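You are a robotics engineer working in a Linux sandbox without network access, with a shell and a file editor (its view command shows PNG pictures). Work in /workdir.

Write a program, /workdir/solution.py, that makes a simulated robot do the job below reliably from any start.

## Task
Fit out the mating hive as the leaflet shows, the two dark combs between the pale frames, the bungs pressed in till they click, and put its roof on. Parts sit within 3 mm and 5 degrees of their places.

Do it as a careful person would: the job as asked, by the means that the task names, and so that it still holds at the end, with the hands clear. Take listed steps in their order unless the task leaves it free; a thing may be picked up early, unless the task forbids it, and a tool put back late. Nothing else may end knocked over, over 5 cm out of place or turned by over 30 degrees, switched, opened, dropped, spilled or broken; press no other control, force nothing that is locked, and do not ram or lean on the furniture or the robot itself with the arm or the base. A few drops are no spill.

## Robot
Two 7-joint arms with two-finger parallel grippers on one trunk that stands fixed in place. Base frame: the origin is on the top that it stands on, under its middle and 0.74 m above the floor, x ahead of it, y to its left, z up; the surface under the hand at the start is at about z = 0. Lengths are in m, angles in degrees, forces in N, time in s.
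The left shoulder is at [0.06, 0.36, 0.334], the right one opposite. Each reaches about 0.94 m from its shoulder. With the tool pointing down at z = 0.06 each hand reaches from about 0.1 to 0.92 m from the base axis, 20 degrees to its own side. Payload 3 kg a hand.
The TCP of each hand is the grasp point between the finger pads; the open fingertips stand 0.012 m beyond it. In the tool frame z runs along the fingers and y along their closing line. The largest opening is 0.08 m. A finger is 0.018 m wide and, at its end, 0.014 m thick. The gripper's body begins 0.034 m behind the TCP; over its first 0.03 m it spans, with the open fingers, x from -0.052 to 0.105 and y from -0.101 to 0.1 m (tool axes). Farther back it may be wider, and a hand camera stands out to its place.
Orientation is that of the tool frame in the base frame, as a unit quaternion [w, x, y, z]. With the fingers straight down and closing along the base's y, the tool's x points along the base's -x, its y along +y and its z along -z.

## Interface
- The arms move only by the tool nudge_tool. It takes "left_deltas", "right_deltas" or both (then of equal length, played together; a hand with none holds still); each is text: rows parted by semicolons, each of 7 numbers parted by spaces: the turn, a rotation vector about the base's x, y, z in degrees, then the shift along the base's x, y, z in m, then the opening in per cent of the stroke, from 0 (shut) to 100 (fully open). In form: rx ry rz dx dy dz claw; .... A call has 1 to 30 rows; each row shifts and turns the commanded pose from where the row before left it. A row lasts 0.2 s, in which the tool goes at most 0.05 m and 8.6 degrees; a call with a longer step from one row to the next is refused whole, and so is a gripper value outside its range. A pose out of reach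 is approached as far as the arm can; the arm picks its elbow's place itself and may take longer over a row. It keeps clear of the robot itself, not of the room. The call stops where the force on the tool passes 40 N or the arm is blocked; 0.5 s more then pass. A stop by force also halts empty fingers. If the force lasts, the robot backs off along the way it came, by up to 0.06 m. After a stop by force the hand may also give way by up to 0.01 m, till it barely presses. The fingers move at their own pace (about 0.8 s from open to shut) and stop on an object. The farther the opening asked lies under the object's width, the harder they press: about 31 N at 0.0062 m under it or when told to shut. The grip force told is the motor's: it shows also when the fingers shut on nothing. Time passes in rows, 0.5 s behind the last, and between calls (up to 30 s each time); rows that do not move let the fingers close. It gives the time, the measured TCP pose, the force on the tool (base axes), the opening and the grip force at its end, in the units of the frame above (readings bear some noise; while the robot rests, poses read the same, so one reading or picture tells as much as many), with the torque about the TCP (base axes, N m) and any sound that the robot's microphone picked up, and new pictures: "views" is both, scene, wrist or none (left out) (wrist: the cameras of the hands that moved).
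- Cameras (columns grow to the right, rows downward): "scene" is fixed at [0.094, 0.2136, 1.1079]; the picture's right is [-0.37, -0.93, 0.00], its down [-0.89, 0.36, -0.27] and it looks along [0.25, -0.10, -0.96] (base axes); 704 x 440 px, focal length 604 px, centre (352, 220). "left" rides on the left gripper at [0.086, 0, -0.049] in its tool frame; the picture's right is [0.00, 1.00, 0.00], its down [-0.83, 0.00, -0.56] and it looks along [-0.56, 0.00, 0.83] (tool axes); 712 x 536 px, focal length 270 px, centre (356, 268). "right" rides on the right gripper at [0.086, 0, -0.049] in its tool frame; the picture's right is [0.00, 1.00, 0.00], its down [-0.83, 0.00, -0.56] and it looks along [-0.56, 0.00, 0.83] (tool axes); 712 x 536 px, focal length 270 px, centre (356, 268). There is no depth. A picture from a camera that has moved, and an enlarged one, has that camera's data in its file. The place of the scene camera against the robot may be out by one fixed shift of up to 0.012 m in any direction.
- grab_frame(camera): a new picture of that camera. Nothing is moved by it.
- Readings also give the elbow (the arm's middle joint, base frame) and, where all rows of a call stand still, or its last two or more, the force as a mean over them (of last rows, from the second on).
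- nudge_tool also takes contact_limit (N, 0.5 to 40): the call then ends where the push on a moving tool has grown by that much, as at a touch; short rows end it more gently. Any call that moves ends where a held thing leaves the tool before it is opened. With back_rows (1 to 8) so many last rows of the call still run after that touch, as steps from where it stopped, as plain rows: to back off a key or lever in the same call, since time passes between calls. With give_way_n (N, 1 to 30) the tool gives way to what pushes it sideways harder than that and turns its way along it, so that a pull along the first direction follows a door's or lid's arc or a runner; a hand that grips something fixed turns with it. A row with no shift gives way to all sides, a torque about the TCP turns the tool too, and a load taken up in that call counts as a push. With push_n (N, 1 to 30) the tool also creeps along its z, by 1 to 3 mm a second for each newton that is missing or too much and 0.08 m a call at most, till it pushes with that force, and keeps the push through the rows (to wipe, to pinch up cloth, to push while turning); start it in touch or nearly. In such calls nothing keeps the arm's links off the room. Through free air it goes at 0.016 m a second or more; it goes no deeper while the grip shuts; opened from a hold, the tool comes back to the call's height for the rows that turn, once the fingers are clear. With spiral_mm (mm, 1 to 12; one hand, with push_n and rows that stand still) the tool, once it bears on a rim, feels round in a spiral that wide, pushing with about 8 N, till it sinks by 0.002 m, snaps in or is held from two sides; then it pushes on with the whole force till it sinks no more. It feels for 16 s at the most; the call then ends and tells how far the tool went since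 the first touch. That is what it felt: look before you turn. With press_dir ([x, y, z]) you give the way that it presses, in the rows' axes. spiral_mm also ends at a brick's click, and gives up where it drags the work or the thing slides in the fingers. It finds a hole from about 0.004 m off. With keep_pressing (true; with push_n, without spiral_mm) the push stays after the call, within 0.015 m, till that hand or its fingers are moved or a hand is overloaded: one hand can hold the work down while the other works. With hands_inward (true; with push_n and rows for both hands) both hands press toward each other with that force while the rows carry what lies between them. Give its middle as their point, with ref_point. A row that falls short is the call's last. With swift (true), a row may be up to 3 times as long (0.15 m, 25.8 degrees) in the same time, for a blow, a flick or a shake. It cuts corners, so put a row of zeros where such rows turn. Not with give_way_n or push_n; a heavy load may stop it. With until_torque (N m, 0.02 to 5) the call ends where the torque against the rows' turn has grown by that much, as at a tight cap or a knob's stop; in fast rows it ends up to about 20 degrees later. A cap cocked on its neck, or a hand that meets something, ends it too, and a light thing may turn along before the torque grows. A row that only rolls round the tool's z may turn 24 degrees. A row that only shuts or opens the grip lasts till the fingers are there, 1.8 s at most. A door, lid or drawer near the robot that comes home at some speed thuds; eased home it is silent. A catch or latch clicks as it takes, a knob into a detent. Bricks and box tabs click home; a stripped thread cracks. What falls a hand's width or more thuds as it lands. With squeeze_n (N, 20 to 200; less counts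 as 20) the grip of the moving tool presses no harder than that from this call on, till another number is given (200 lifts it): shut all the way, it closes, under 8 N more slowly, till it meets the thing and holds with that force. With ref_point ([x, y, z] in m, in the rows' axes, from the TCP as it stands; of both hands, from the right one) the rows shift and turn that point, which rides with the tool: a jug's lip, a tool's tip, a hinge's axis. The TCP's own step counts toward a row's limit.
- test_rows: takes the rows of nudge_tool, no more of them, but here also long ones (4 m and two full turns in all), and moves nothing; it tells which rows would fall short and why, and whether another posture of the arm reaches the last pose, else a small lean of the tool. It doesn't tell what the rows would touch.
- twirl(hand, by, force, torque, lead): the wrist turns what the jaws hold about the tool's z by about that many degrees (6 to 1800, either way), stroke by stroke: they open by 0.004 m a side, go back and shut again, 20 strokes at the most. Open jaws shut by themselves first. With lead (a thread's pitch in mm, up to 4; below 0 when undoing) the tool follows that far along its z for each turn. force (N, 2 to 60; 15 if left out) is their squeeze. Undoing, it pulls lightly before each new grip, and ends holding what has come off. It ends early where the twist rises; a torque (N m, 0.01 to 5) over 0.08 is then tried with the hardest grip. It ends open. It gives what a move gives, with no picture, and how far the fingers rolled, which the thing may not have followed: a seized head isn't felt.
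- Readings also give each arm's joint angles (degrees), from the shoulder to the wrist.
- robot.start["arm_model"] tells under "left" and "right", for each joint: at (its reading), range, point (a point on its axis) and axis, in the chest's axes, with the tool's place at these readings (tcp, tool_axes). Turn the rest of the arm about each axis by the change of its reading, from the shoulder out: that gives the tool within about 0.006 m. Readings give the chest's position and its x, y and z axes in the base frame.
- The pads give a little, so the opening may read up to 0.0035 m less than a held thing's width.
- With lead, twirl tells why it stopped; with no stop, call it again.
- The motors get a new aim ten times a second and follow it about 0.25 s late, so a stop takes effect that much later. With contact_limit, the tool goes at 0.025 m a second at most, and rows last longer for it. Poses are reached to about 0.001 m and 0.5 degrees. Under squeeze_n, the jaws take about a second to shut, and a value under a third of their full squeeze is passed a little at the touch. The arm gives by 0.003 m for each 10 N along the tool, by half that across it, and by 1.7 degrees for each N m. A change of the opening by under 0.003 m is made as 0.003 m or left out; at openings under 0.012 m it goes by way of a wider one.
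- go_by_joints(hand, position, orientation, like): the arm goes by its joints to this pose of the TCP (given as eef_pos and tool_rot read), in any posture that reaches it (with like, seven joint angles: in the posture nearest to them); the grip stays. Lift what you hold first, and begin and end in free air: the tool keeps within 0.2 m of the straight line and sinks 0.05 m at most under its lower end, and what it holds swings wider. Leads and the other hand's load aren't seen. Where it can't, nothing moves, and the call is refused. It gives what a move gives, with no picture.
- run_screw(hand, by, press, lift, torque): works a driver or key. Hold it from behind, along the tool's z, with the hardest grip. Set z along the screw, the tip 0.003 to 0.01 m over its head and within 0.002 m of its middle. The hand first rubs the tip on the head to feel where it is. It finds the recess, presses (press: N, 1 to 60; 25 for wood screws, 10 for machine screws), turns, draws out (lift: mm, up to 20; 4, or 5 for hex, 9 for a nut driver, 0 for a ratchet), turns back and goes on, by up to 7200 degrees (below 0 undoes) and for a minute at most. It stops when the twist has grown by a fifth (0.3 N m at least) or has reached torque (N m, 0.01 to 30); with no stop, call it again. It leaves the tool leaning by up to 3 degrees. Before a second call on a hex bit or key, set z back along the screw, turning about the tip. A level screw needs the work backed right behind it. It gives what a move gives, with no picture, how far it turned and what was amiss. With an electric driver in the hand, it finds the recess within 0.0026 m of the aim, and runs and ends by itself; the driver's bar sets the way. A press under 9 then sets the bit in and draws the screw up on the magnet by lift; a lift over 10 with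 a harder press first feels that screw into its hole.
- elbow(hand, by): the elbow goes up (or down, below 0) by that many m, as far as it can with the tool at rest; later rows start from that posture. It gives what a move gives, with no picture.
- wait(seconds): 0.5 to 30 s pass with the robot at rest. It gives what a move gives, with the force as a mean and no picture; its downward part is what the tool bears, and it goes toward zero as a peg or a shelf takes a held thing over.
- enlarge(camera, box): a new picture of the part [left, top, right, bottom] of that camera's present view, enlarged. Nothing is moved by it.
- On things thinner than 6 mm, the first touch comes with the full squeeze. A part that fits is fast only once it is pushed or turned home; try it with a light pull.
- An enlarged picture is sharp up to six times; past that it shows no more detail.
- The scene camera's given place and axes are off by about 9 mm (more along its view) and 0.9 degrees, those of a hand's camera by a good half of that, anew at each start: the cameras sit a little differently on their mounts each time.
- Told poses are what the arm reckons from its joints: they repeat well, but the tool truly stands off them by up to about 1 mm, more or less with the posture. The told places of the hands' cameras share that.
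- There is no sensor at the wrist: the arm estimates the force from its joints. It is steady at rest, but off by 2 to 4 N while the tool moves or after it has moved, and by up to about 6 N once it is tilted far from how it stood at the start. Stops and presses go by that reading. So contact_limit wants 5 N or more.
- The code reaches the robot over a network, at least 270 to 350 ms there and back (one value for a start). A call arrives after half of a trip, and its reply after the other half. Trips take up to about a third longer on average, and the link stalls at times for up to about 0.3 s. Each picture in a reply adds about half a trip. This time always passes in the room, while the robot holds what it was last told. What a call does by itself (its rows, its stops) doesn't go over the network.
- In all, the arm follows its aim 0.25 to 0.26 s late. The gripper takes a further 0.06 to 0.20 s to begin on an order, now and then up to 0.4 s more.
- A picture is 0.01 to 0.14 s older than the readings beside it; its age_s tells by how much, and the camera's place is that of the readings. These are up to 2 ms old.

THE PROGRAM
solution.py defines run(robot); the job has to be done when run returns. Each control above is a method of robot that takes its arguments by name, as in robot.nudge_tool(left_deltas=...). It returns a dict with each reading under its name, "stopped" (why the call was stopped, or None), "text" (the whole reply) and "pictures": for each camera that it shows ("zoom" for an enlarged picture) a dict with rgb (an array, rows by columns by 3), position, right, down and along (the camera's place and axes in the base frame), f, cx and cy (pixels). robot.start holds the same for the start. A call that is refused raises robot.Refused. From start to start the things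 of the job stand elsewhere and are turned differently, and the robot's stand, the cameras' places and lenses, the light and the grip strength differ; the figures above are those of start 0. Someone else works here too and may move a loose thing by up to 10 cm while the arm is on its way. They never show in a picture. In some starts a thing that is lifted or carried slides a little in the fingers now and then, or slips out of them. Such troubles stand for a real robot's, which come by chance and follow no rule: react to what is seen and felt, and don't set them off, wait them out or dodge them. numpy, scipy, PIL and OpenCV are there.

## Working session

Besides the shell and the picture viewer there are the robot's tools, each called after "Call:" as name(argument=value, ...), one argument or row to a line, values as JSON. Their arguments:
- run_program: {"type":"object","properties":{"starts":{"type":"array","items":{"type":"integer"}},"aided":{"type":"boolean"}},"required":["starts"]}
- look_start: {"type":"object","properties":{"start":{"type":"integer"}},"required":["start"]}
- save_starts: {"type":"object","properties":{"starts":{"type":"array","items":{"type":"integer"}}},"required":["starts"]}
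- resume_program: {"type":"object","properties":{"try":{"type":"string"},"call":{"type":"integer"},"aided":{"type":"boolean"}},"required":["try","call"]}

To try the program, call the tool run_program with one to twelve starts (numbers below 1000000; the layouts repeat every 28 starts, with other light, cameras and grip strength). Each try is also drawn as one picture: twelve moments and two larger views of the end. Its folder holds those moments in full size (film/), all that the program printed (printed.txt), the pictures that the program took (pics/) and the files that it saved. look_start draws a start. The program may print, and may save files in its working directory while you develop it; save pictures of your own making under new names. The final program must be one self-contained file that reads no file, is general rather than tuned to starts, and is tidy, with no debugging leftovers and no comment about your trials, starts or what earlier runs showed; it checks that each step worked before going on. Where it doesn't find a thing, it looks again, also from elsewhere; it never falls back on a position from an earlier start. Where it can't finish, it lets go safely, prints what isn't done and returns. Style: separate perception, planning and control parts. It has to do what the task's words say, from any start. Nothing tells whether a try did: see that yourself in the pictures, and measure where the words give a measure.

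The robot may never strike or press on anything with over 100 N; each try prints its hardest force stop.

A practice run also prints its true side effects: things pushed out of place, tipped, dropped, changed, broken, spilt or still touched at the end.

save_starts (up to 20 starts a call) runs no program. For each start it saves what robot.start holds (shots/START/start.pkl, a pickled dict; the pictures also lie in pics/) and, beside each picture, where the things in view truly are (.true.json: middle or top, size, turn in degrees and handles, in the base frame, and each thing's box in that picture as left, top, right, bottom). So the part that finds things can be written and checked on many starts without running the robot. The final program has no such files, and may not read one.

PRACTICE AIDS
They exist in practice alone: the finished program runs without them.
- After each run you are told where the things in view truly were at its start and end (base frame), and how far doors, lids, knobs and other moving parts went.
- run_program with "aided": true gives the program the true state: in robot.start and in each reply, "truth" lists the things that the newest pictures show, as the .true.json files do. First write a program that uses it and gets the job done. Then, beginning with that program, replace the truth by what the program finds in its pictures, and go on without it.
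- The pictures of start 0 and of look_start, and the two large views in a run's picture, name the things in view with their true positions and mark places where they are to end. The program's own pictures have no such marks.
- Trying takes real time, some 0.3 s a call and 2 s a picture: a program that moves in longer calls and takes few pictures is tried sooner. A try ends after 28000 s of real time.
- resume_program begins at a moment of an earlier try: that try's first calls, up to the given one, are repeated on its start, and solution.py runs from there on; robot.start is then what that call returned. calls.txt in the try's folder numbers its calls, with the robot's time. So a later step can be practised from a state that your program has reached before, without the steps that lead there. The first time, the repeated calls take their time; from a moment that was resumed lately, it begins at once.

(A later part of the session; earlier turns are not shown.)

```bash
cd /workdir; cat src/a_geometry.py src/b_things.py
```

```text
"""Fit out the mating hive in the leaflet's order.

The file has five parts: geometry, the things of the job, perception, planning and control.
Poses are 4 x 4 matrices in the base frame; lengths are in m and angles in degrees.
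"""
import heapq
import itertools
from contextlib import contextmanager
from dataclasses import dataclass, field, replace
from functools import lru_cache

import cv2
import numpy as np
from scipy.optimize import least_squares
from scipy.spatial.transform import Rotation

MM = 0.001
HANDS = ("left", "right")


class Trouble(Exception):
    """A step did not work as planned."""


class DeadEnd(Trouble):
    """There is no way on from the scene as it has been seen."""


# =====================================================================================
# Geometry
# =====================================================================================

def shift(x=0.0, y=0.0, z=0.0):
    pose = np.eye(4)
    pose[:3, 3] = x, y, z
    return pose


def turn(axis, degrees):
    pose = np.eye(4)
    pose[:3, :3] = Rotation.from_euler(axis, degrees, degrees=True).as_matrix()
    return pose


def about(axis, angles):
    """Rotation matrices about y or z for an array of angles in rad."""
    cos, sin, matrices = np.cos(angles), np.sin(angles), np.zeros(np.shape(angles) + (3, 3))
    i, j, k = (2, 0, 1) if axis == "y" else (0, 1, 2)
    matrices[..., i, i], matrices[..., j, j], matrices[..., k, k] = cos, cos, 1
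    matrices[..., j, i], matrices[..., i, j] = sin, -sin
    return matrices


def from_twist(twist):
    """The pose of a shift (m) and a rotation vector (rad)."""
    pose = shift(*twist[:3])
    pose[:3, :3] = Rotation.from_rotvec(twist[3:]).as_matrix()
    return pose


def inverse(pose):
    result = np.eye(4)
    result[:3, :3] = pose[:3, :3].T
    result[:3, 3] = -pose[:3, :3].T @ pose[:3, 3]
    return result


def apply(pose, points):
    return np.asarray(points, float) @ pose[:3, :3].T + pose[:3, 3]


def unit(vectors):
    return vectors / np.maximum(np.linalg.norm(vectors, axis=-1, keepdims=True), 1e-12)


def rotation_between(start, end):
    """The rotation vector (degrees, base axes) that turns one pose into another."""
    return Rotation.from_matrix(end[:3, :3] @ start[:3, :3].T).as_rotvec(degrees=True)


def gap(start, end):
    """Distance and angle between two poses."""
    return np.linalg.norm(end[:3, 3] - start[:3, 3]), np.linalg.norm(rotation_between(start, end))


def close(one, two, distance, degrees):
    return bool(np.all(np.array(gap(one, two)) < (distance, degrees)))


def blend(start, end, share):
    pose = from_twist(np.r_[0, 0, 0, np.radians(rotation_between(start, end)) * share]) @ start
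    pose[:3, 3] = start[:3, 3] + share * (end[:3, 3] - start[:3, 3])
    return pose


def line(start, end, step=0.02, angle=10.0):
    """Poses along the straight way, the start left out."""
    distance, degrees = gap(start, end)
    count = max(1, int(np.ceil(max(distance / step, degrees / angle))))
    return [blend(start, end, i / count) for i in range(1, count + 1)]


def raised(pose, height):
    return shift(z=height) @ pose


def heading(vector):
    return np.degrees(np.arctan2(vector[1], vector[0]))


def wrap(degrees):
    return (degrees + 180.0) % 360.0 - 180.0


class Boxes:
    """A set of oriented boxes."""

    def __init__(self, centres, axes, halves):
        self.centres, self.axes, self.halves = centres, axes, halves

    @classmethod
    def of(cls, spans):
        """From rows of x0, x1, y0, y1, z0, z1 in mm."""
        spans = np.sort(np.array(spans, float).reshape(-1, 3, 2), axis=2) * MM
        return cls(spans.mean(2), np.tile(np.eye(3), (len(spans), 1, 1)), np.ptp(spans, axis=2) / 2)

    @classmethod
    def join(cls, sets):
        sets = [cls.of([])] + list(sets)
        return cls(*(np.concatenate([getattr(s, name) for s in sets]) for name in ("centres", "axes", "halves")))

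    def at(self, pose):
        return Boxes(apply(pose, self.centres), pose[:3, :3] @ self.axes, self.halves)

    def along(self, poses):
        """A copy at each of several poses."""
        poses = np.asarray(poses)
        centres = self.centres @ poses[:, :3, :3].transpose(0, 2, 1) + poses[:, None, :3, 3]
        axes = poses[:, None, :3, :3] @ self.axes
        return Boxes(centres.reshape(-1, 3), axes.reshape(-1, 3, 3), np.tile(self.halves, (len(poses), 1)))

    def corners(self):
        signs = np.array(list(itertools.product((-1, 1), repeat=3)))
        offsets = np.einsum("bij,bsj->bsi", self.axes, self.halves[:, None] * signs)
        return (self.centres[:, None] + offsets).reshape(-1, 3)

    def local(self, points):
        return ((points - self.centres[:, None]) @ self.axes).transpose(1, 0, 2)

    def distance(self, points):
        """Signed distance from each point to the nearest box."""
        excess = np.abs(self.local(points)) - self.halves
        distances = np.linalg.norm(np.maximum(excess, 0), axis=2) + np.minimum(excess.max(2), 0)
        return distances.min(1, initial=np.inf)

    def hide(self, eye, points):
        """Which points lie behind a box as seen from the eye."""
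        origin = self.local(eye[None])
        ray = self.local(points) - origin
        ray[np.abs(ray) < 1e-9] = 1e-9
        one, two = (-self.halves - origin) / ray, (self.halves - origin) / ray
        enter, leave = np.minimum(one, two).max(2), np.maximum(one, two).min(2)
        return ((enter < leave) & (enter > 0) & (enter < 1)).any(1)

    def ranges(self, eye, rays):
        """How far unit rays go from the eye before they meet a box."""
        ranges = np.full(len(rays), np.inf)
        for centre, axes, half in zip(self.centres, self.axes, self.halves):
            toward = centre - eye
            near = np.nonzero(rays @ toward > np.sqrt(max(toward @ toward - half @ half, 0)))[0]
            one, two = ((toward @ axes + sign * half) / (rays[near] @ axes + 1e-12) for sign in (-1, 1))
            enter, leave = np.minimum(one, two).max(1), np.maximum(one, two).min(1)
            ranges[near] = np.minimum(ranges[near], np.where((enter < leave) & (enter > 0), enter, np.inf))
        return ranges

    def grown(self, margin):
        return Boxes(self.centres, self.axes, self.halves + margin)

    def clearance(self, other, enough=0.03):
        """The gap to another set by separating axes; negative where they overlap."""
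        offsets = other.centres[None] - self.centres[:, None]
        reach = [np.einsum("bij,bj->bi", np.abs(s.axes), s.halves) for s in (self, other)]
        mine, theirs = np.nonzero((np.abs(offsets) - reach[0][:, None] - reach[1][None]).max(2) < enough)
        if not len(mine):
            return enough
        a, b = self.axes[mine].transpose(0, 2, 1), other.axes[theirs].transpose(0, 2, 1)
        crossed = np.cross(a[:, :, None], b[:, None]).reshape(-1, 9, 3)
        crossed = np.where(np.linalg.norm(crossed, axis=2, keepdims=True) < 1e-6, a[:, :1], crossed)
        axes = unit(np.concatenate([a, b, crossed], axis=1))
        apart = np.abs(axes @ offsets[mine, theirs][..., None])
        apart -= np.abs(axes @ self.axes[mine]) @ self.halves[mine][..., None]
        apart -= np.abs(axes @ other.axes[theirs]) @ other.halves[theirs][..., None]
        return min(enough, apart.max(axis=(1, 2)).min())


# =====================================================================================
# The things of the job
# =====================================================================================
# Every shape is drawn in mm as it stands in the finished hive: origin under its middle,
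# x toward the hive's back, y along the hive, z up.

def both_sides(material, *span, axis):
    mirrored = list(span)
    mirrored[2 * axis:2 * axis + 2] = -span[2 * axis + 1], -span[2 * axis]
    return [(material, *span), (material, *mirrored)]


def walls(material, x, y, thickness, bottom, top):
    return (both_sides(material, x - thickness, x, -y, y, bottom, top, axis=0)
            + both_sides(material, thickness - x, x - thickness, y - thickness, y, bottom, top, axis=1))


def spread(low, high, step):
    count = max(1, int(round((high - low) / step)))
    return low + (np.arange(count) + 0.5) * (high - low) / count


def columns(rows):
    return [np.array(column) for column in zip(*rows)]


@dataclass
class Resting:
    """One way in which a shape lies on the table, with coloured points that then show and one at its middle."""
    pose: np.ndarray
    points: np.ndarray
    normals: np.ndarray
    materials: np.ndarray
    mark: np.ndarray
    mark_material: str


class Shape:
    """Boxes with materials, and the points on their edges and faces that a camera can check."""

    def __init__(self, blocks, labels=(), step=5, symmetry=2):
        self.boxes = self.screens = self.bulk = Boxes.of([block[1:] for block in blocks])
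        self.step, self.material, self.symmetry = step * MM, blocks[0][0], symmetry
        main = Boxes.of([block[1:] for block in blocks if block[0] == self.material]).corners()
        self.extent = main.min(0), main.max(0)
        self.edges, self.faces = [], []
        for index, block in enumerate(blocks):
            self._add_block(block[0], self.boxes.centres[index], self.boxes.halves[index])
        for material, *span in labels:
            self._add_label(material, Boxes.of([span]))
        self.middle = np.mean(self.extent, axis=0)

    def _free(self, points):
        return self.boxes.distance(points) > 0

    def _add_block(self, material, centre, half):
        axes = np.eye(3)
        for k in range(3):
            i, j = (k + 1) % 3, (k + 2) % 3
            for a, b in itertools.product((-1, 1), repeat=2):
                one, two = a * axes[i], b * axes[j]
                points = centre + (one + two) * half + np.outer(spread(-half[k], half[k], self.step), axes[k])
                convex = np.all([self._free(points + 1e-4 * d) for d in (one + two, one - two, two - one)], axis=0)
                self.edges += [(p, axes[k], one, two, material, True) for p in points[convex]]
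            grid = np.array([u * axes[i] + v * axes[j] for u in spread(-half[i], half[i], 2 * self.step)
                             for v in spread(-half[j], half[j], 2 * self.step)])
            for normal in (axes[k], -axes[k]):
                points = centre + normal * half + grid
                self.faces += [(p, normal, material) for p in points[self._free(points + 1e-4 * normal)]]

    def _add_label(self, material, label):
        centre, half, axes = label.centres[0], label.halves[0], np.eye(3)
        self.faces = [(p, n, material if label.distance(p[None])[0] < 1e-4 else m) for p, n, m in self.faces]
        for k in (0, 1):
            for side in (axes[1 - k], -axes[1 - k]):
                for along in spread(-half[k], half[k], self.step):
                    rim = unit(axes[2] + 0.01 * side)
                    self.edges.append((centre + side * half + along * axes[k], axes[k], axes[2], rim, material, True))

    def add_ring(self, material, y, z, radius, up=1, outward=1):
        """The round edge of a disc (outward 1) or of a hole (outward -1)."""
        for angle in spread(0, 2 * np.pi, 0.2):
            radial = np.array([np.cos(angle), np.sin(angle), 0])
            self.edges.append((np.array([0, y, z]) * MM + radial * radius * MM, np.cross([0, 0, 1], radial),
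                               np.array([0, 0, up]), outward * radial, material, True))

    def add_cylinder(self, material, radius, bottom, top):
        self.add_ring(material, 0, bottom, radius, up=-1)
        self.add_ring(material, 0, top, radius - 0.5)
        angles = np.linspace(0, 2 * np.pi, 25)
        radials = np.stack([np.cos(angles), np.sin(angles), 0 * angles], axis=1)
        up = np.array([0.0, 0.0, 1.0])
        for one, two in zip(radials, radials[1:]):
            radial = unit(one + two)
            for z in spread(bottom, top, 2.5):
                self.edges.append(((radial * radius + up * z) * MM, up, one, two, material, False))
            self.faces += [((radial * radius + up * (bottom + top) / 2) * MM, radial, material),
                           ((radial * radius * 0.7 + up * top) * MM, up, material),
                           ((radial * radius * 0.7 + up * bottom) * MM, -up, material)]

    def _surround(self):
        """Points just outside the outline, each with the normals of the two faces that meet there."""
        half, axes, rows = np.ptp(self.extent, axis=0) / 2, np.eye(3), []
        for k, a, b in itertools.product(range(3), (-1, 1), (-1, 1)):
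            one, two = a * axes[(k + 1) % 3], b * axes[(k + 2) % 3]
            rows += [(self.middle + (one + two) * (half + max(4 * MM, 0.06 * half.max())) + along * axes[k], one, two)
                     for along in spread(-half[k], half[k], half.max() / 2)]
        return columns(rows)

    def _resting(self, pose, sides, focus):
        points, normals, materials = columns(self.faces)
        up = pose[2, :3]
        top = (normals @ up > 0.5) & ~self.screens.hide(self.middle + 100 * up, points + MM * normals)
        outer = (np.abs(normals @ up) < 0.5) & (((points - self.middle) * normals).sum(1) > 0)
        groups = [top & (materials == material) for material in sorted(set(materials[top]))]
        groups += [outer & (materials == self.material)] * sides
        random = np.random.default_rng(0)
        chosen = np.concatenate([random.choice(np.nonzero(group)[0], 24 if self.material in materials[group] else 10)
                                 for group in groups])
        mark = np.argmin(np.linalg.norm(np.cross(points - self.middle - np.array(focus) * MM, up), axis=1) + ~top)
        return Resting(pose, points[chosen], normals[chosen], materials[chosen], points[mark], materials[mark])

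    def finish(self, rests=(np.eye(4),), sides=False, focus=(0, 0, 0)):
        """Rests are the ways in which it can lie; with sides, its walls show better than its top."""
        self.edges, self.surround = columns(self.edges), self._surround()
        self.rests = [self._resting(pose, sides, focus) for pose in rests]
        return self

    def resting(self, pose):
        return max(self.rests, key=lambda rest: rest.pose[2, :3] @ pose[2, :3])


HIVE_RIM = 137
GROOVE = -42
NOTCHES = (-16, 20, 56, 92)
HOLES = (-75, 75)
IN_RACK = [shift(z=8 * MM)]


def hive_shape():
    blocks = walls("yellow", 82, 127, 6, 0, HIVE_RIM) + [("yellow", -76, 76, -121, 121, 0, 12)]
    blocks += both_sides("liner", -68, 68, 113, 121, 12, 125, axis=1)
    blocks += both_sides("liner", 68, 76, -121, GROOVE - 3.5, 12, 125, axis=0)
    blocks += both_sides("liner", 68, 76, GROOVE + 3.5, 121, 12, 114, axis=0)
    starts = [GROOVE + 3.5] + [y + 11 for y in NOTCHES]
    for start, end in zip(starts, [y - 11 for y in NOTCHES] + [121]):
        blocks += both_sides("liner", 68, 76, start, end, 114, 125, axis=0)
    blocks += [("yellow", -117, -82, -50, 50, 6, 12)]
    blocks += both_sides("metal", -87, -82, 30.5, 38, 12, 70.5, axis=1)
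    blocks += both_sides("metal", -90, -87, 23, 38, 12, 70.5, axis=1)
    return Shape(blocks, step=6, symmetry=1).finish(sides=True)


def frame_shape(label, wax):
    blocks = [("pale", -75, 75, -10, 10, 90, 100), ("liner", -55, 55, -7, 7, 0, 7), (wax, -55, 55, -3, 3, 7, 90)]
    blocks += both_sides("liner", 55, 61.5, -7, 7, 0, 90, axis=0)
    return Shape(blocks, [(label, -20, 20, -7, 7, 100, 100)], step=4).finish(IN_RACK)


def crown_shape():
    shape = Shape([("pine", -75, 75, -120, 120, 0, 6), ("cork", -7, 7, -35, 35, 6, 26)], step=6)
    for y in HOLES:
        shape.add_ring("pine", y, 6, 12.5, outward=-1)
        shape.faces = [face for face in shape.faces if np.hypot(face[0][0], face[0][1] - y * MM) > 14 * MM]
    return shape.finish()


def bung_shape():
    shape = Shape([("cork", -17, 17, -17, 17, 7, 23), ("cork", -12, 12, -12, 12, 0, 7)], symmetry=12)
    shape.edges, shape.faces = [], []
    shape.screens, shape.bulk = Boxes.of([(-12, 12, -12, 12, 8, 22.5)]), Boxes.of([(-15, 15, -15, 15, 7, 23)])
    shape.add_cylinder("cork", 17, 7, 23)
    return shape.finish()


def roof_shape():
    blocks = [("metal", -91, 91, -136, 136, 42, 44), ("cork", -8, 8, -45, 45, 44, 64)]
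    return Shape(blocks + walls("yellow", 90, 135, 6, 0, 42), step=7).finish()


def rack_shape():
    blocks = [("brown", -60, 60, -125, 125, 0, 8)]
    for y, half in ((-100, 3.5), (-60, 4), (-20, 8), (20, 8), (60, 8), (100, 8)):
        blocks += [("brown", -60, 60, y + side * half, y + side * (half + 7), 8, 28) for side in (-1, 1)]
    return Shape(blocks, step=10, symmetry=1).finish(focus=(0, -110, 0))


def leaflet_shape():
    """A card that leans back from its foot line; only its margins are plain paper."""
    shape = Shape([("paper", -3, 0, -210, 210, 0, 315)], step=12, symmetry=1)
    shape.faces = [face for face in shape.faces if abs(face[0][1]) > 0.19 or face[0][2] < 0.02]
    return shape.finish([turn("y", 33)])


def gate_shape():
    """It lies tilted on its knob, or flat with the knob up."""
    rests = [shift(z=1.9 * MM) @ turn("y", -75.9), shift(z=2 * MM) @ turn("y", 90)]
    blocks = [("metal", -2, 2, -30, 30, 0, 100), ("red", -21.7, -2, -9, 9, 79.7, 98.5)]
    return Shape(blocks, step=3, symmetry=1).finish(rests)


def feeder_shape():
    blocks = walls("white", 66.5, 31.5, 3, 0, 105)
    blocks += [("white", -63.5, 63.5, -28.5, 28.5, 0, 3), ("white", -6, 6, -28.5, 28.5, 85, 105)]
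    shape = Shape(blocks, step=4)
    shape.bulk = Boxes.of([(-66.5, 66.5, -31.5, 31.5, 0, 105)])
    return shape.finish(sides=True)


HIVE = hive_shape()
GATE = gate_shape()
EXCLUDER = Shape([("blue", -75, 75, -3, 3, 0, 112)], step=4).finish(IN_RACK, sides=True)
FEEDER = feeder_shape()
COMB = frame_shape("red", "brown")
FOUNDATION = frame_shape("white", "yellow")
CROWN = crown_shape()
BUNG = bung_shape()
ROOF = roof_shape()
RACK = rack_shape()
LEAFLET = leaflet_shape()


PALM = Boxes.of([(-23, 23, -103, 103, -60, -34), (-33, 33, -105, 105, -125, -60), (-54, 0, -20, 20, -85, -40),
                 (72, 114, -16, 16, -80, -36), (30, 90, -8, 8, -100, -60), (-47, 47, -47, 47, -200, -100)])


@lru_cache(64)
def finger_boxes(opening):
    inner = opening / MM / 2
    blocks = (both_sides("", -9, 9, inner, inner + 14, -5, 12, axis=1)
              + both_sides("", -10, 10, inner + 6, inner + 20, -14, -5, axis=1)
              + both_sides("", -11, 11, inner + 6, inner + 27, -34, -14, axis=1))
    return Boxes.of([block[1:] for block in blocks])


@lru_cache(64)
def hand_boxes(opening):
    """Fingers, body, camera and wrist in the tool frame."""
    return Boxes.join([finger_boxes(opening), PALM])


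@dataclass
class Hold:
    """A place to pinch a thing, in its own frame and in mm."""
    point: tuple
    axis: float  # heading of the closing line
    width: float
    depth: float  # how far the fingertips reach below the point
    spare: float  # opening beyond the width on the way in
    cost: float = 0.0
    fits: bool = True  # whether there is room for these fingers in the hive


@dataclass(eq=False)
class Thing:
    name: str
    shape: Shape
    holds: list = ()
    seat: np.ndarray = None  # its place in the hive's frame
    stops: tuple = ()  # heights over the seat (mm) just before it enters something narrow
    pads: list = ()  # points on its top (mm) by which the fingertips can slide it over the table
    finger_floor: float = 0.0  # the height in the hive (mm) under which there is no room for the fingers beside it
    standoff: float = 0.0  # how far (mm) it keeps off the hive's front wall down to its first stop
    pose: np.ndarray = None  # None while it is in a hand or isn't found

    @property
    def boxes(self):
        return self.shape.boxes.at(self.pose)

    @property
    def middle(self):
        return apply(self.pose, self.shape.middle)

    @property
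    def stands_alone(self):
        """Whether it can stand on the bare table as it does in the hive."""
        return self.shape in (FEEDER, CROWN, BUNG, ROOF)

    @contextmanager
    def imagined_at(self, pose):
        present, self.pose = self.pose, pose
        try:
            yield
        finally:
            self.pose = present


KNOB = Hold((-14, 0, 98.5), 90, 18, 17, 22)


def job_parts():
    """The parts in the leaflet's order."""
    def seat(x, y, z):
        return shift(x * MM, y * MM, z * MM)

    edges = [Hold((0, 0, z), 90, 60, 12, spare, cost=abs(z - 50) / 30 + (20 - spare) / 8)
             for z in (50, 35, 65, 20) for spare in (20, 10)]
    sheet = [Hold((0, 0, 112), 90, 6, depth, 14, cost=(20 - depth) / 8) for depth in (20, 16)]
    bar = [Hold((0, 0, 105), 0, 12, depth, 20, cost=(20 - depth) / 8) for depth in (20, 16)]
    bar += [Hold((x, 0, 105), 90, 63, 22, 16, cost=1 + abs(x) / 30, fits=False) for x in (0, -30, 30)]
    top_bar = [Hold((0, 0, 100), 90, 20, 12, 6), Hold((0, 0, 100), 90, 20, 7, 4, cost=3)]
    head = [Hold((0, 0, 23), axis, 34, 13.5, 16) for axis in range(0, 180, 30)]
    corners = [(x, y, 6) for x in (-45, 45) for y in (0, -85, 85)]
    return [Thing("gate", GATE, edges, seat(-84.2, 0, 12), (66,), pads=[(0, 0, z) for z in (50, 70, 30)], standoff=7),
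            Thing("excluder", EXCLUDER, sheet, seat(0, GROOVE, 12), (131,)),
            Thing("feeder", FEEDER, bar, seat(0, -79, 12), (131,)),
            Thing("first comb", COMB, top_bar, seat(0, NOTCHES[1], 24), (123, 27)),
            Thing("second comb", COMB, top_bar, seat(0, NOTCHES[2], 24), (123, 27)),
            Thing("first pale frame", FOUNDATION, top_bar, seat(0, NOTCHES[0], 24), (123, 28), finger_floor=126),
            Thing("second pale frame", FOUNDATION, top_bar, seat(0, NOTCHES[3], 24), (123, 28), finger_floor=126),
            Thing("crown board", CROWN, [Hold((0, 0, 26), 0, 14, 17, 24)], seat(0, 0, 125), (22,),
                  pads=[(0, 0, 26)] + corners),
            Thing("first bung", BUNG, head, seat(0, HOLES[0], 124), (25,)),
            Thing("second bung", BUNG, head, seat(0, HOLES[1], 124), (25,)),
            Thing("roof", ROOF, [Hold((0, 0, 64), 0, 16, 17, 24)], seat(0, 0, 121), (40,), pads=[(0, 0, 64)])]


class Scene:
    """Where the things are, as far as they have been seen."""

    TABLE = Boxes.of([(-400, 1400, -1400, 1400, -100, 0)])
    POST = Boxes.join([Boxes.of([(-100, 60, -55, 55, 0, 80), (-100, 90, -30, 30, 80, 130)]),
                       Boxes.of([(-25, 25, -22, 22, 0, 1000)]).at(shift(-0.005, 0, 0.12) @ turn("y", -10))])
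    FEET = Boxes.of([(-100, 135, y - 60, y + 60, 0, 140) for y in (-360, 360)]
                    + [(-100, 90, y - 95, y + 95, 0, 50) for y in (-360, 360)])
    UNSEEN = Boxes.of([(150, 900, -800, 800, 0, 170), (620, 900, -800, 800, 0, 270)])
    WALLS = Boxes.of([(-900, 900, -1100, -880, 0, 1200), (500, 700, -1000, 1000, 0, 250)])

    def __init__(self):
        self.hive, self.rack, self.leaflet = Thing("hive", HIVE), Thing("rack", RACK), Thing("leaflet", LEAFLET)
        self.parts = job_parts()
        self.gate, self.excluder, self.feeder, *frames, self.crown, first_bung, second_bung, self.roof = self.parts
        self.things = [self.hive, self.leaflet, self.roof, self.excluder, *frames, self.rack, self.crown, self.feeder,
                       first_bung, second_bung, self.gate]  # the plainest first, since they hide the others
        self.fitted = []
        self.centre = None  # where the hive stood at first, in the middle of the table

    def work_area(self):
        return (0.08, self.centre[1] - 0.68), (self.centre[0] + 0.47, self.centre[1] + 0.68)

    def set_pose(self, thing, pose):
        """The hive takes the parts in it along."""
        for part in self.fitted if thing is self.hive and pose is not None else ():
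            part.pose = pose @ part.seat
        thing.pose = pose

    def known(self, without=()):
        return [thing for thing in self.things if thing.pose is not None and thing not in without]

    def obstacles(self, without=(), table=True):
        walls = self.WALLS.at(shift(0.35, 0.2) if self.centre is None else shift(*self.centre))
        fixed = [self.POST, self.FEET, walls] + [self.TABLE] * table + [self.UNSEEN] * (self.leaflet.pose is None)
        return Boxes.join(fixed + [thing.boxes for thing in self.known(without)])

    def screens(self, without=()):
        """What can hide a thing from a camera."""
        return Boxes.join(thing.shape.bulk.at(thing.pose) for thing in self.known(without))

    def seats(self, part):
        """The poses, all alike by its symmetry, in which a part sits in the hive."""
        return [self.hive.pose @ part.seat @ turn("z", angle) for angle in range(0, 360, 360 // part.shape.symmetry)]
```

```bash
cd /workdir; cat src/e_arm.py src/f_planner.py | head -c 29500
```

```text
# =====================================================================================
# Planning
# =====================================================================================

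class Arm:
    """The kinematics of one arm. Joint angles are given as the robot reads them."""

    UPPER = np.array([0.0825, 0, 0.316])
    FORE = np.array([-0.0825, 0, 0.384])
    WRIST = np.array([-0.088, 0, 0.207])
    RADII = np.array([0.085, 0.065, 0.06, 0.062, 0.062, 0.062, 0.06, 0.06, 0.062, 0.062, 0.058, 0.058, 0.055,
                      0.06, 0.052, 0.052])
    TRUNK = slice(0, 8)
    LIMB = slice(6, None)
    STRAIN_LIMIT = 7.0
    ROLLS = np.radians(np.arange(-207.0, 118.0, 2.0))

    def __init__(self, model, chest):
        self.shoulder = np.array(model["point"][0]) + chest
        self.limits = np.array(model["range"])
        mirror = np.sign(model["axis"][0][2])
        self.signs = np.array([mirror, 1, mirror, 1, mirror, 1, mirror])

    def links(self, joints):
        """The orientations of the seven links, for one posture or many."""
        angles = np.radians(np.asarray(joints) * self.signs)
        return list(itertools.accumulate((about(axis, angles[..., i]) for i, axis in enumerate("zyzyzyz")), np.matmul))

    def tool(self, joints):
        links = self.links(joints)
        pose = np.tile(np.eye(4), np.shape(joints)[:-1] + (1, 1))
        pose[..., :3, 3] = self.shoulder + links[2] @ self.UPPER + links[3] @ self.FORE + links[5] @ self.WRIST
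        pose[..., :3, :3] = links[6]
        return pose

    def spheres(self, joints):
        """Centres of the spheres (of RADII) that cover the arm from its foot to its wrist."""
        links = self.links(joints)
        elbow = self.shoulder + links[2] @ self.UPPER
        wrist, shoulder = elbow + links[3] @ self.FORE, self.shoulder + 0 * elbow
        side = self.signs[0] * links[4][..., 1]
        return np.stack([shoulder - [0, 0, 0.3], shoulder - [0, 0, 0.2], shoulder - [0, 0, 0.11],
                         shoulder + 0.07 * links[1][..., 1], shoulder - 0.07 * links[1][..., 1],
                         shoulder + 0.1 * links[1][..., 2], shoulder + 0.19 * links[1][..., 2],
                         shoulder + 0.27 * links[1][..., 2], elbow + 0.055 * links[3][..., 1],
                         elbow - 0.055 * links[3][..., 1], wrist - 0.28 * links[3][..., 2],
                         wrist - 0.19 * links[3][..., 2], wrist - 0.1 * links[3][..., 2] + 0.06 * side, wrist,
                         wrist + 0.07 * side, wrist + links[5] @ [-0.088, 0, -0.03]], axis=-2)

    def follow(self, joints, poses):
        """The postures that track poses with the least joint motion, as the arm does, from several first postures."""
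        path = []
        for pose in poses:
            for _ in range(2):
                links = self.links(joints)
                upper, fore, wrist = links[2] @ self.UPPER, links[3] @ self.FORE, links[5] @ self.WRIST
                levers = np.stack([upper + fore + wrist] * 3 + [fore + wrist, wrist, wrist, 0 * wrist], axis=1)
                axes = np.stack([link[..., 1 if i % 2 else 2] for i, link in enumerate(links)], axis=1)
                jacobian = np.concatenate([np.cross(axes, levers), axes], axis=2) * self.signs[:, None]
                twist = Rotation.from_matrix(pose[:3, :3] @ links[6].transpose(0, 2, 1)).as_rotvec()
                error = np.hstack([pose[:3, 3] - self.shoulder - levers[:, 0], twist])[..., None]
                damped = jacobian.transpose(0, 2, 1) @ jacobian + 1e-5 * np.eye(6)
                joints = joints + np.degrees(jacobian @ np.linalg.solve(damped, error))[..., 0]
            path.append(joints)
        return np.stack(path, axis=1)

    def postures(self, tool):
        """All postures within the joints' ranges that put the tool at a pose."""
        roll = np.tile(self.ROLLS * self.signs[6], 2)
        hand = tool[:3, :3] @ about("z", -roll)
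        back = (self.shoulder - tool[:3, 3]) @ hand + self.WRIST
        upper, fore = np.linalg.norm(self.UPPER), np.linalg.norm(self.FORE)
        straight = np.arctan2(self.UPPER[0], self.UPPER[2]) - np.arctan2(self.FORE[0], self.FORE[2])
        with np.errstate(invalid="ignore", divide="ignore"):
            bend = straight + np.arccos(((back ** 2).sum(1) - upper ** 2 - fore ** 2) / (2 * upper * fore))
            seen = -(about("y", -bend) @ self.UPPER + self.FORE)
            twist = np.arcsin(-back[:, 1] / seen[:, 0])
        twist[len(self.ROLLS):] = np.pi - twist[len(self.ROLLS):]
        nod = np.arctan2(seen[:, 0] * np.cos(twist), seen[:, 2]) - np.arctan2(back[:, 0], back[:, 2])
        top = hand @ about("y", -nod) @ about("z", -twist) @ about("y", -bend)
        lean = np.arccos(np.clip(top[:, 2, 2], -1, 1))
        solutions = [np.stack([np.arctan2(s * top[:, 1, 2], s * top[:, 0, 2]), s * lean,
                               np.arctan2(s * top[:, 2, 1], -s * top[:, 2, 0]), bend, twist, nod, roll], axis=1)
                     for s in (1, -1)]
        joints = np.degrees(np.vstack(solutions)) * self.signs
        middle = self.limits.mean(1)
        joints = middle + wrap(joints - middle)
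        return joints[((joints > self.limits[:, 0]) & (joints < self.limits[:, 1])).all(1)]

    def strain(self, joints):
        """How awkward postures are: near a joint's end, the elbow swung or low, the wrist flipped."""
        room = np.minimum(joints - self.limits[:, 0], self.limits[:, 1] - joints)
        room[..., 3] = np.minimum(2.5 * room[..., 3], 1.5 * (joints[..., 3] - 35))
        links = self.links(joints)
        elbow_height = (links[2] @ self.UPPER)[..., 2]
        return (12 * np.exp(-np.maximum(room, -50) / 8).sum(-1) + 2 * links[3][..., 2, 1] ** 2
                + (joints[..., 2] / 100) ** 2 + (joints[..., 4] / 100) ** 2
                + 30 * np.maximum(0.15 - elbow_height, 0) + np.maximum(20 - joints[..., 5], 0) / 10)

    def easy_postures(self, tool, count=8):
        """The easiest postures for a pose that differ well from each other."""
        joints = self.postures(tool)
        strain = self.strain(joints)
        chosen = []
        for index in np.argsort(strain)[:(strain < self.STRAIN_LIMIT).sum()]:
            if len(chosen) < count and all(np.abs(joints[index] - other).max() > 15 for other in chosen):
                chosen.append(joints[index])
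        return np.array(chosen).reshape(-1, 7)


@dataclass
class Grasp:
    hold: Hold
    tool: np.ndarray  # the tool's pose in the thing's frame
    cost: float

    @property
    def opening(self):
        return (self.hold.width + self.hold.spare) * MM


@dataclass
class Stroke:
    """A straight way of the tool between free air and a thing."""
    path: np.ndarray  # the postures from the contact to the entry
    rest: np.ndarray  # the other arm's posture meanwhile
    entry: np.ndarray
    contact: np.ndarray
    cost: float


@dataclass
class Meeting:
    """The other hand takes a thing over."""
    grasp: Grasp
    arrive: Stroke = None
    leave: Stroke = None


@dataclass
class Slide:
    """One hand presses on a thing and moves it over the table."""
    hand: object
    stroke: Stroke
    motion: np.ndarray
    cost: float


@dataclass
class Transfer:
    """One hand takes a thing and sets it down at a target."""
    hand: object
    grasp: Grasp
    pick: Stroke = None  # None if the hand has it already
    place: Stroke = None
    target: np.ndarray = None
    cost: float = 0.0
    meeting: Meeting = None
    final: bool = False  # whether the target is the part's seat


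def tool_down(position, yaw, tilt=0.0):
    """The fingers down; a tilt above 0 lifts the camera's side."""
    return shift(*position) @ turn("z", yaw) @ turn("y", 180 + tilt)


def tool_for_view(mount, target, yaw, pitch, distance):
    """The tool pose that aims its camera at a point, pitched from straight down toward the yaw."""
    tool = tool_down((0, 0, 0), yaw, np.degrees(np.arccos(mount[2, 2])) - pitch)
    return shift(*(target - apply(tool @ mount, [0, 0, distance]))) @ tool


def grasps(holds, pose, tilts=(0, 15, -15, 30, -30, 38, 45)):
    """The ways to pinch a thing from above, where its closing line lies about level."""
    for hold, flip, tilt in itertools.product(holds, (0, 180), tilts):
        closing = pose[:3, :3] @ turn("z", hold.axis)[:3, 0]
        if abs(closing[2]) < 0.3:
            point = apply(pose, np.array(hold.point) * MM)
            reach = (12 * np.cos(np.radians(tilt)) + 9 * np.sin(np.radians(abs(tilt)))) * MM
            point[2] = max(point[2] - hold.depth * MM, 0.7 * MM) + reach
            tool = tool_down(point, heading(closing) - 90 + flip, tilt)
            yield Grasp(hold, inverse(pose) @ tool, hold.cost + (tilt / 22) ** 2 + (tilt < 0) * 0.3)


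def release_height(part, grasp):
    """How far over its seat the fingers have to let a part go."""
    tips = finger_boxes(grasp.opening).at(part.seat @ grasp.tool).corners()[:, 2].min()
    return max(part.finger_floor * MM - tips, 0.0)


def sphere_gap(boxes, centres, radii):
    distances = boxes.distance(centres.reshape(-1, 3)).reshape(centres.shape[:-1])
    return (distances - radii).min()


def shortest_path(nodes, passable):
    """The indices of the shortest chain of postures from the first to the second, or None."""
    queue, settled = [(0.0, [0])], set()
    while queue:
        _, path = heapq.heappop(queue)
        here = path[-1]
        if here in settled or here and not passable(path[-2], here):
            continue
        if here == 1:
            return path
        settled.add(here)
        for onward in set(range(len(nodes))) - settled:
            length = np.abs(np.diff(nodes[path + [onward, 1]], axis=0)).max(1).sum()
            heapq.heappush(queue, (length + 30 * len(path), path + [onward]))
    return None


class Planner:
    """Finds postures, ways and grasps that keep clear of the things and of the robot itself."""

    CARRY_HEIGHT = 0.27
    EASY = 6.5  # the cost of a transfer up to which no detour is sought

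    def __init__(self, scene, hands):
        self.scene, self.hands = scene, hands
        self.random = np.random.default_rng(0)
        self.failures = []  # hands and contacts of the strokes that went wrong in the present step

    def other(self, hand):
        return next(other for other in self.hands if other is not hand)

    # ----- clearance

    def arm_clearance(self, hand, postures, body, obstacles, rest):
        """The least gap of an arm to the things, and of it and its hand to the robot."""
        other = self.other(hand)
        mine, theirs = hand.arm.spheres(postures), other.arm.spheres(rest)
        my_hand, their_hand = body.along(hand.arm.tool(postures)), other.body.at(other.arm.tool(rest))
        radii, limb, trunk = Arm.RADII, Arm.LIMB, Arm.TRUNK
        between = np.linalg.norm(mine[:, :, None] - theirs, axis=3) - radii[:, None] - radii
        own = min(sphere_gap(body, apply(inverse(tool), centres[trunk]), radii[trunk])
                  for tool, centres in zip(hand.arm.tool(postures), mine))
        return min(sphere_gap(Boxes.join([obstacles, their_hand]), mine[:, limb], radii[limb]), between.min(), own,
                   sphere_gap(my_hand, theirs, radii), my_hand.clearance(their_hand))

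    def stroke(self, hand, way, opening, obstacles, rests=None):
        """The easiest postures for a way of the tool, given from the contact back to the entry, or None."""
        contact, entry = way[-2:]
        poses = way[:1] + [pose for a, b in zip(way, way[1:]) for pose in line(a, b, step=0.025)]
        fingers = finger_boxes(opening).along(poses).clearance(obstacles)
        palm = PALM.along(poses).clearance(obstacles)
        first = hand.arm.easy_postures(way[0]) if fingers > 0 and palm > 2 * MM else []
        if not len(first):
            return None
        paths = hand.arm.follow(first, poses)
        strains = hand.arm.strain(paths).max(1)
        tightness = 3 * np.exp(-palm / 0.005) + np.exp(-fingers / 0.002)
        tightness += 1.5 * sum(who is hand and close(failed, contact, 0.04, 20) for who, failed in self.failures)
        rests = rests or (self.rest(self.other(hand)), self.rest(self.other(hand), contact))
        best = None
        for index in np.argsort(strains)[:(strains < Arm.STRAIN_LIMIT).sum()]:
            for effort, rest in enumerate(rests):
                cost = strains[index] + tightness + effort
                if best is None or cost + 0.4 < best.cost:
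                    room = self.arm_clearance(hand, paths[index], hand_boxes(opening), obstacles, rest)
                    cost += 4 * np.exp(-room / 0.012)
                    if room > 5 * MM and (best is None or cost < best.cost):
                        best = Stroke(paths[index], rest, entry, contact, cost)
        return best

    # ----- ways through free air

    def rest(self, hand, work=None):
        """A posture in which an idle arm is out of the way; with work, its shoulder turns its slim side there."""
        side, shoulder = hand.side, hand.arm.shoulder
        outward = max(side * (self.scene.centre[1] - shoulder[1]) + 0.45, 0.0)
        if work is None:
            offset = [0.32, side * outward, 0.08]
            return hand.arm.easy_postures(tool_down(shoulder + offset, heading(offset)))[0]
        offset = [0.15, side * max(outward, 0.15), 0.25]
        joints = hand.arm.postures(tool_down(shoulder + offset, heading(offset)))
        facing = hand.arm.signs[0] * joints[:, 0] - 0.7 * heading(work[:3, 3] - shoulder)
        return joints[(hand.arm.strain(joints) + np.abs(facing) / 3).argmin()]

    def posture(self, hand, tools):
        """The easiest clear posture for any of several tool poses, and that pose."""
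        obstacles, rest = self.scene.obstacles([hand.load]), self.other(hand).joints
        options = [(hand.arm.strain(joints) + np.abs(joints - hand.joints).max() / 150, joints, tool)
                   for tool in tools if hand.body.at(tool).clearance(obstacles) >= 0.025
                   for joints in hand.arm.easy_postures(tool, 3)]
        for _, joints, tool in sorted(options, key=lambda option: option[0]):
            if self.arm_clearance(hand, joints[None], hand.body, obstacles, rest) > 0.025:
                return joints, tool
        raise Trouble(f"the {hand.name} arm has no clear posture there")

    def viewpoint(self, hand, target, yaws, pitches, distances):
        """The easiest posture and tool pose among some ways of looking at a point."""
        return self.posture(hand, [tool_for_view(hand.mount, np.array(target), *way)
                                   for way in itertools.product(yaws, pitches, distances)])

    def leg_clearance(self, hand, start, end, obstacles):
        """The least gap on the straight way in joint space."""
        postures = np.linspace(start, end, 3 + int(np.abs(end - start).max() / 4))
        tools = hand.arm.tool(postures)
        places = tools[:, :3, 3]
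        if (np.linalg.norm(places - np.linspace(places[0], places[-1], len(places)), axis=1).max() > 0.16
                or places[:, 2].min() < min(places[0, 2], places[-1, 2]) - 0.035):
            return -1.0
        room = hand.body.along(tools).clearance(obstacles)
        if room < 0:
            return room
        return min(room, self.arm_clearance(hand, postures, hand.body, obstacles, self.other(hand).joints))

    def vias(self, hand, ends):
        """Postures to pass through: first some beside the ends of a way, then batches of random ones."""
        offsets = [(0, 0, 0.08), (0, 0, 0.18), (0.1, 0, 0.1), (-0.1, 0, 0.1), (0, 0.15, 0.02), (0, -0.15, 0.02),
                   (0, 0.15, 0.12), (0, -0.15, 0.12), (0.05, 0.1, 0.05), (0.05, -0.1, 0.05)]
        beside = [hand.arm.follow(end[None], line(tool, shift(*offset) @ tool, step=0.05))[0, -1]
                  for end, tool in zip(ends, hand.arm.tool(ends)) for offset in offsets]
        yield beside + [ends.mean(0)] + ([] if self.scene.centre is None else [self.rest(hand)])
        for _ in range(3):
            shares = np.clip(self.random.uniform(-0.5, 1.5, (40, 1)), 0, 1)
            scatter = self.random.uniform(5, 25, (40, 1)) * self.random.standard_normal((40, 7))
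            yield ends[0] + shares * (ends[1] - ends[0]) + scatter

    def route(self, hand, goal):
        """Postures by which an arm gets to a goal."""
        obstacles, nodes = self.scene.obstacles([hand.load]), [np.array(hand.joints), goal]

        @lru_cache(None)
        def room(one, two):
            return self.leg_clearance(hand, nodes[one], nodes[two], obstacles)

        def passable(one, two):
            tightest = min(room(one, one), room(two, two))
            return room(one, two) >= min(0.023, tightest - 0.2 * abs(tightest) - 0.5 * MM)

        for vias in self.vias(hand, np.array(nodes)) if room(1, 1) > MM else ():
            if passable(0, 1):
                return [goal]
            nodes += [via for via in vias if hand.arm.strain(via) < 1.5 * Arm.STRAIN_LIMIT
                      and self.leg_clearance(hand, via, via, obstacles) > 0.015]
            path = shortest_path(np.array(nodes), passable)
            if path:
                return [nodes[index] for index in path[1:]]
        raise Trouble(f"the {hand.name} arm has no clear way")

    # ----- taking and setting down

    def reach(self, hand, way, least_rise, opening, obstacles):
        """A stroke that ends in a way, from the height for carrying or, where the robot is in its own way, lower."""
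        for penalty, rise in enumerate((max(self.CARRY_HEIGHT - way[-1][2, 3], least_rise), least_rise)):
            stroke = self.stroke(hand, way + [raised(way[-1], rise)], opening, obstacles)
            if stroke:
                stroke.cost += 2 * penalty
                return stroke
        return None

    def pick(self, hand, thing, grasp):
        contact = thing.pose @ grasp.tool
        if (finger_boxes((grasp.hold.width + 2) * MM).at(contact).clearance(thing.boxes) < 0
                or PALM.at(contact).clearance(thing.boxes) < 3 * MM):
            return None
        return self.reach(hand, [contact], 0.12, grasp.opening, self.scene.obstacles([thing]))

    def place(self, hand, thing, grasp, targets):
        """The best stroke that sets a held thing down at one of the targets, and that target."""
        obstacles, options = self.scene.obstacles([thing]), []
        for target in targets:
            way = [raised(target @ grasp.tool, release_height(thing, grasp))]
            rise = max((HIVE_RIM + 20) * MM - target[2, 3], 0.08)
            if thing.standoff and target[2, 2] > 0.9:
                over = raised(way[0], thing.stops[0] * MM)
                way, rise = way + [over, shift(*-thing.standoff * MM * target[:3, 0]) @ over], 0.01
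            stroke = self.reach(hand, way, rise, (grasp.hold.width + 1) * MM, obstacles)
            options += [(stroke, target)] if stroke else []
        return min(options, key=lambda option: option[0].cost, default=(None, None))

    def openers(self, thing, holds):
        """Transfers that so far have only a hand and a grasp."""
        return [Transfer(hand, grasp, cost=grasp.cost) for grasp in grasps(holds, thing.pose) for hand in self.hands]

    def with_picks(self, thing, plans):
        """Those of some transfers whose hands can take the thing, the easiest first."""
        strokes = [(plan, self.pick(plan.hand, thing, plan.grasp)) for plan in plans]
        return sorted((replace(plan, pick=stroke, cost=plan.cost + stroke.cost) for plan, stroke in strokes if stroke),
                      key=lambda plan: plan.cost)

    def with_place(self, thing, plan, targets):
        place, target = self.place(plan.hand, thing, plan.grasp, targets)
        return place and replace(plan, place=place, target=target, cost=plan.cost + place.cost)

    def complete(self, thing, plans, targets):
        """The best of some transfers, given easiest first, that can go on to one of the targets, or None."""
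        best = None
        for plan in plans:
            if best and plan.cost + 0.3 > best.cost:
                break
            best = min(filter(None, (best, self.with_place(thing, plan, targets))), key=lambda p: p.cost, default=None)
        return best

    def to_seat(self, part):
        """The easiest way to bring a part from where it is, maybe in a hand, to its seat, or None."""
        held = [Transfer(hand, hand.grasp) for hand in self.hands if hand.load is part]
        plans = held or self.openers(part, [hold for hold in part.holds if hold.fits])
        if part.shape is not GATE or held and held[0].grasp.hold is KNOB:
            plan = self.complete(part, held or self.with_picks(part, plans), self.scene.seats(part))
            return plan and replace(plan, final=True)
        plans = self.with_hand_overs(part, plans, (2 if held else 8) * MM)
        for plan in (plans if held else self.with_picks(part, plans))[:6]:
            meeting = self.meeting(plan.hand, plan.grasp, plan.meeting.grasp)
            if meeting:
                return replace(plan, meeting=meeting, final=True)
        return None

    # ----- the gate lies flat, so one hand lifts it by its edges and the other takes the knob

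    def with_hand_overs(self, gate, plans, least_gap):
        """Those of some transfers that leave room for the other hand to take the knob and go on to the seat."""
        seat = self.scene.seats(gate)[0]
        knobs = [knob for knob in grasps([KNOB], seat, tilts=(0, -5, -10, -15)) if knob.tool[0, 0] < 0]
        ends = list(filter(None, (self.with_place(gate, Transfer(hand, knob), [seat])
                                  for hand in self.hands for knob in knobs)))
        results = []
        for plan in plans:
            giver = hand_boxes(plan.grasp.opening).at(plan.grasp.tool)
            rooms = [(giver.clearance(hand_boxes(end.grasp.opening).at(end.grasp.tool)), end)
                     for end in ends if end.hand is not plan.hand]
            options = [(0.5 * end.cost + 3 * np.exp(-room / 0.008), end) for room, end in rooms if room > least_gap]
            if options:
                cost, end = min(options, key=lambda option: option[0])
                results.append(replace(plan, place=end.place, target=seat, cost=plan.cost + cost,
                                       meeting=Meeting(end.grasp)))
        return results

    def meeting(self, giver, edges, knob):
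        """Where and how the two hands meet in free air."""
        taker, obstacles, best = self.other(giver), self.scene.obstacles(), None
        middle = np.clip(self.scene.hive.pose[1, 3], -0.05, 0.05)
        for x, lean, swing in itertools.product((0.42, 0.5), (45, 30, 60), (0, -30, 30)):
            pose = shift(x, middle, 0.3) @ turn("z", swing - 90 * taker.side) @ turn("y", -lean)
            pose = pose @ turn("z", 180 * (edges.tool[0, 2] > 0))
            give, take = pose @ edges.tool, pose @ knob.tool
            held = giver.arm.easy_postures(give, 1)
            arrive = len(held) and self.stroke(taker, [take, take @ shift(z=-0.08)], knob.opening, obstacles, [held[0]])
            leave = arrive and self.stroke(giver, [give, give @ shift(z=-0.08)], edges.opening, obstacles,
                                           [arrive.path[0]])
            if leave and (best is None or arrive.cost + leave.cost < best.arrive.cost + best.leave.cost):
                best = Meeting(knob, arrive, leave)
                if arrive.cost + leave.cost < 3:
                    break
        return best

    # ----- making room

    def next_move(self, part):
        """The thing to move next for fitting a part, and the way: straight to the seat if that is easy enough."""
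        direct = self.to_seat(part)
        if part.pose is not None and (direct is None or direct.cost > self.EASY):
            limit = min(direct.cost - 2, self.EASY + 1.5) if direct else np.inf
            detour = self.slide(part, limit) or self.relay(part, part, limit)
            if detour and (direct is None or detour.cost < direct.cost):
                return part, detour
            for thing in self.neighbours(part) if direct is None else ():
                relay = self.helps(part, thing, None) and self.relay(thing, part, np.inf)
                if relay:
                    return thing, relay
        if direct is None:
            raise DeadEnd(f"there is no way to take the {part.name} to its seat")
        return part, direct

    def neighbours(self, part):
        """The other parts that stand on the table near a part, the nearest first."""
        loose = [other for other in self.scene.known(self.scene.fitted + [part])
                 if other in self.scene.parts and other.stands_alone]
        gaps = [(other.boxes.clearance(part.boxes, 0.15), other) for other in loose]
        return [other for distance, other in sorted(gaps, key=lambda entry: entry[0]) if distance < 0.12]

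    def helps(self, part, moved, spot):
        """Whether a part can be taken, or slid free, once another thing stands at a spot."""
        with moved.imagined_at(spot):
            return bool(self.to_seat(part) or self.slide(part, np.inf))

    def outreach(self, pose):
        """How far a place lies from the nearer arm's foot."""
        return min(np.linalg.norm((pose[:3, 3] - hand.arm.shoulder)[:2]) for hand in self.hands)

    def slide(self, part, limit):
        """A way to slide a flat part to where bringing it to its seat costs less than the limit, or None."""
        presses = self.presses(part)
        if not presses:
            return None
        plans = self.openers(part, part.holds)
        plans = (self.with_hand_overs(part, plans, 12 * MM) if part.shape is GATE
                 else filter(None, (self.with_place(part, plan, self.scene.seats(part)) for plan in plans)))
        plans = sorted(plans, key=lambda plan: plan.cost)[:40]
        obstacles, options = self.scene.obstacles([part], table=False), []
        needed = min(part.boxes.clearance(obstacles) - 0.5 * MM, 6 * MM)
        for distance, way in itertools.product((0.03, 0.05, 0.075, 0.1, 0.14, 0.19), range(0, 360, 15)):
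            motion = shift(*distance * turn("z", way)[:3, 0])
            end = motion @ part.pose
            if part.shape.boxes.along(line(part.pose, end, 0.01)).clearance(obstacles) > needed:
                rooms = [hand_boxes(plan.grasp.opening).at(end @ plan.grasp.tool).clearance(obstacles) for plan in plans]
                roomy = sorted(((plan.cost + 10 * np.exp(-room / 0.01), plan) for room, plan in zip(rooms, plans)
                                if room > 7 * MM), key=lambda entry: entry[0])
                effort = 8 * distance + 30 * max(0.3 - self.outreach(end), 0)
                options += [(effort + roomy[0][0], effort, motion, [plan for _, plan in roomy[:6]])] if roomy else []
        rated = []
        for _, effort, motion, plans in sorted(options, key=lambda option: option[0])[:40]:
            with part.imagined_at(motion @ part.pose):
                rated += [(effort + plan.cost, motion) for plan in self.with_picks(part, plans)[:1] if plan.cost < limit]
        slides = (self.press_and_slide(part, presses, motion) for _, motion in sorted(rated, key=lambda r: r[0])[:12])
        return next(filter(None, slides), None)

    def presses(self, part):
        """The easiest ways to set the shut fingertips on a part, as slides that go nowhere yet."""
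        obstacles, slides = self.scene.obstacles([part]), []
        for (rank, pad), yaw, tilt in itertools.product(enumerate(part.pads), range(0, 360, 30), (0, 25)):
            contact = raised(tool_down(apply(part.pose, np.array(pad) * MM), yaw, tilt), (13.5 + tilt / 15) * MM)
            for hand in self.hands if hand_boxes(0).at(raised(contact, 6 * MM)).clearance(part.boxes) > 0 else ():
                stroke = self.stroke(hand, [contact, raised(contact, 0.12)], 0.0, obstacles)
                slides += [Slide(hand, stroke, np.eye(4), stroke.cost + 0.6 * min(rank, 1) + tilt / 20)] if stroke else []
        return sorted(slides, key=lambda slide: slide.cost)[:16]

    def press_and_slide(self, part, presses, motion):
        obstacles, slides = self.scene.obstacles([part]), []
        for press in presses:
            contact = press.stroke.contact
            way = [raised(motion @ contact, 0.12), motion @ contact, contact, raised(contact, 0.12)]
            stroke = self.stroke(press.hand, way, 0.0, obstacles)
            slides += [Slide(press.hand, stroke, motion, stroke.cost + press.cost)] if stroke else []
        return min(slides, key=lambda slide: slide.cost, default=None)

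    def free_spots(self, shape, near, without=()):
        """Places on the table where a shape can stand and be taken up again, the best first."""
        obstacles, hive = self.scene.obstacles(without, table=False), self.scene.hive.pose
        tall = Boxes.join(other.boxes for other in self.scene.known(without) if other.shape is not BUNG)
        front, spots = apply(hive, [-0.1, 0, 0]), []
        for x, y, yaw in itertools.product(np.arange(0.2, 0.68, 0.04), np.arange(-0.56, 0.6, 0.04), (0, 90)):
            spot = shift(x, self.scene.centre[1] + y, 0) @ turn("z", yaw)
            boxes, outreach = shape.boxes.at(spot), self.outreach(spot)
            if outreach > 0.24 and np.linalg.norm(spot[:3, 3] - front) > 0.22 and boxes.clearance(obstacles) > 0.02:
                spots.append((3 * np.exp(-boxe
```

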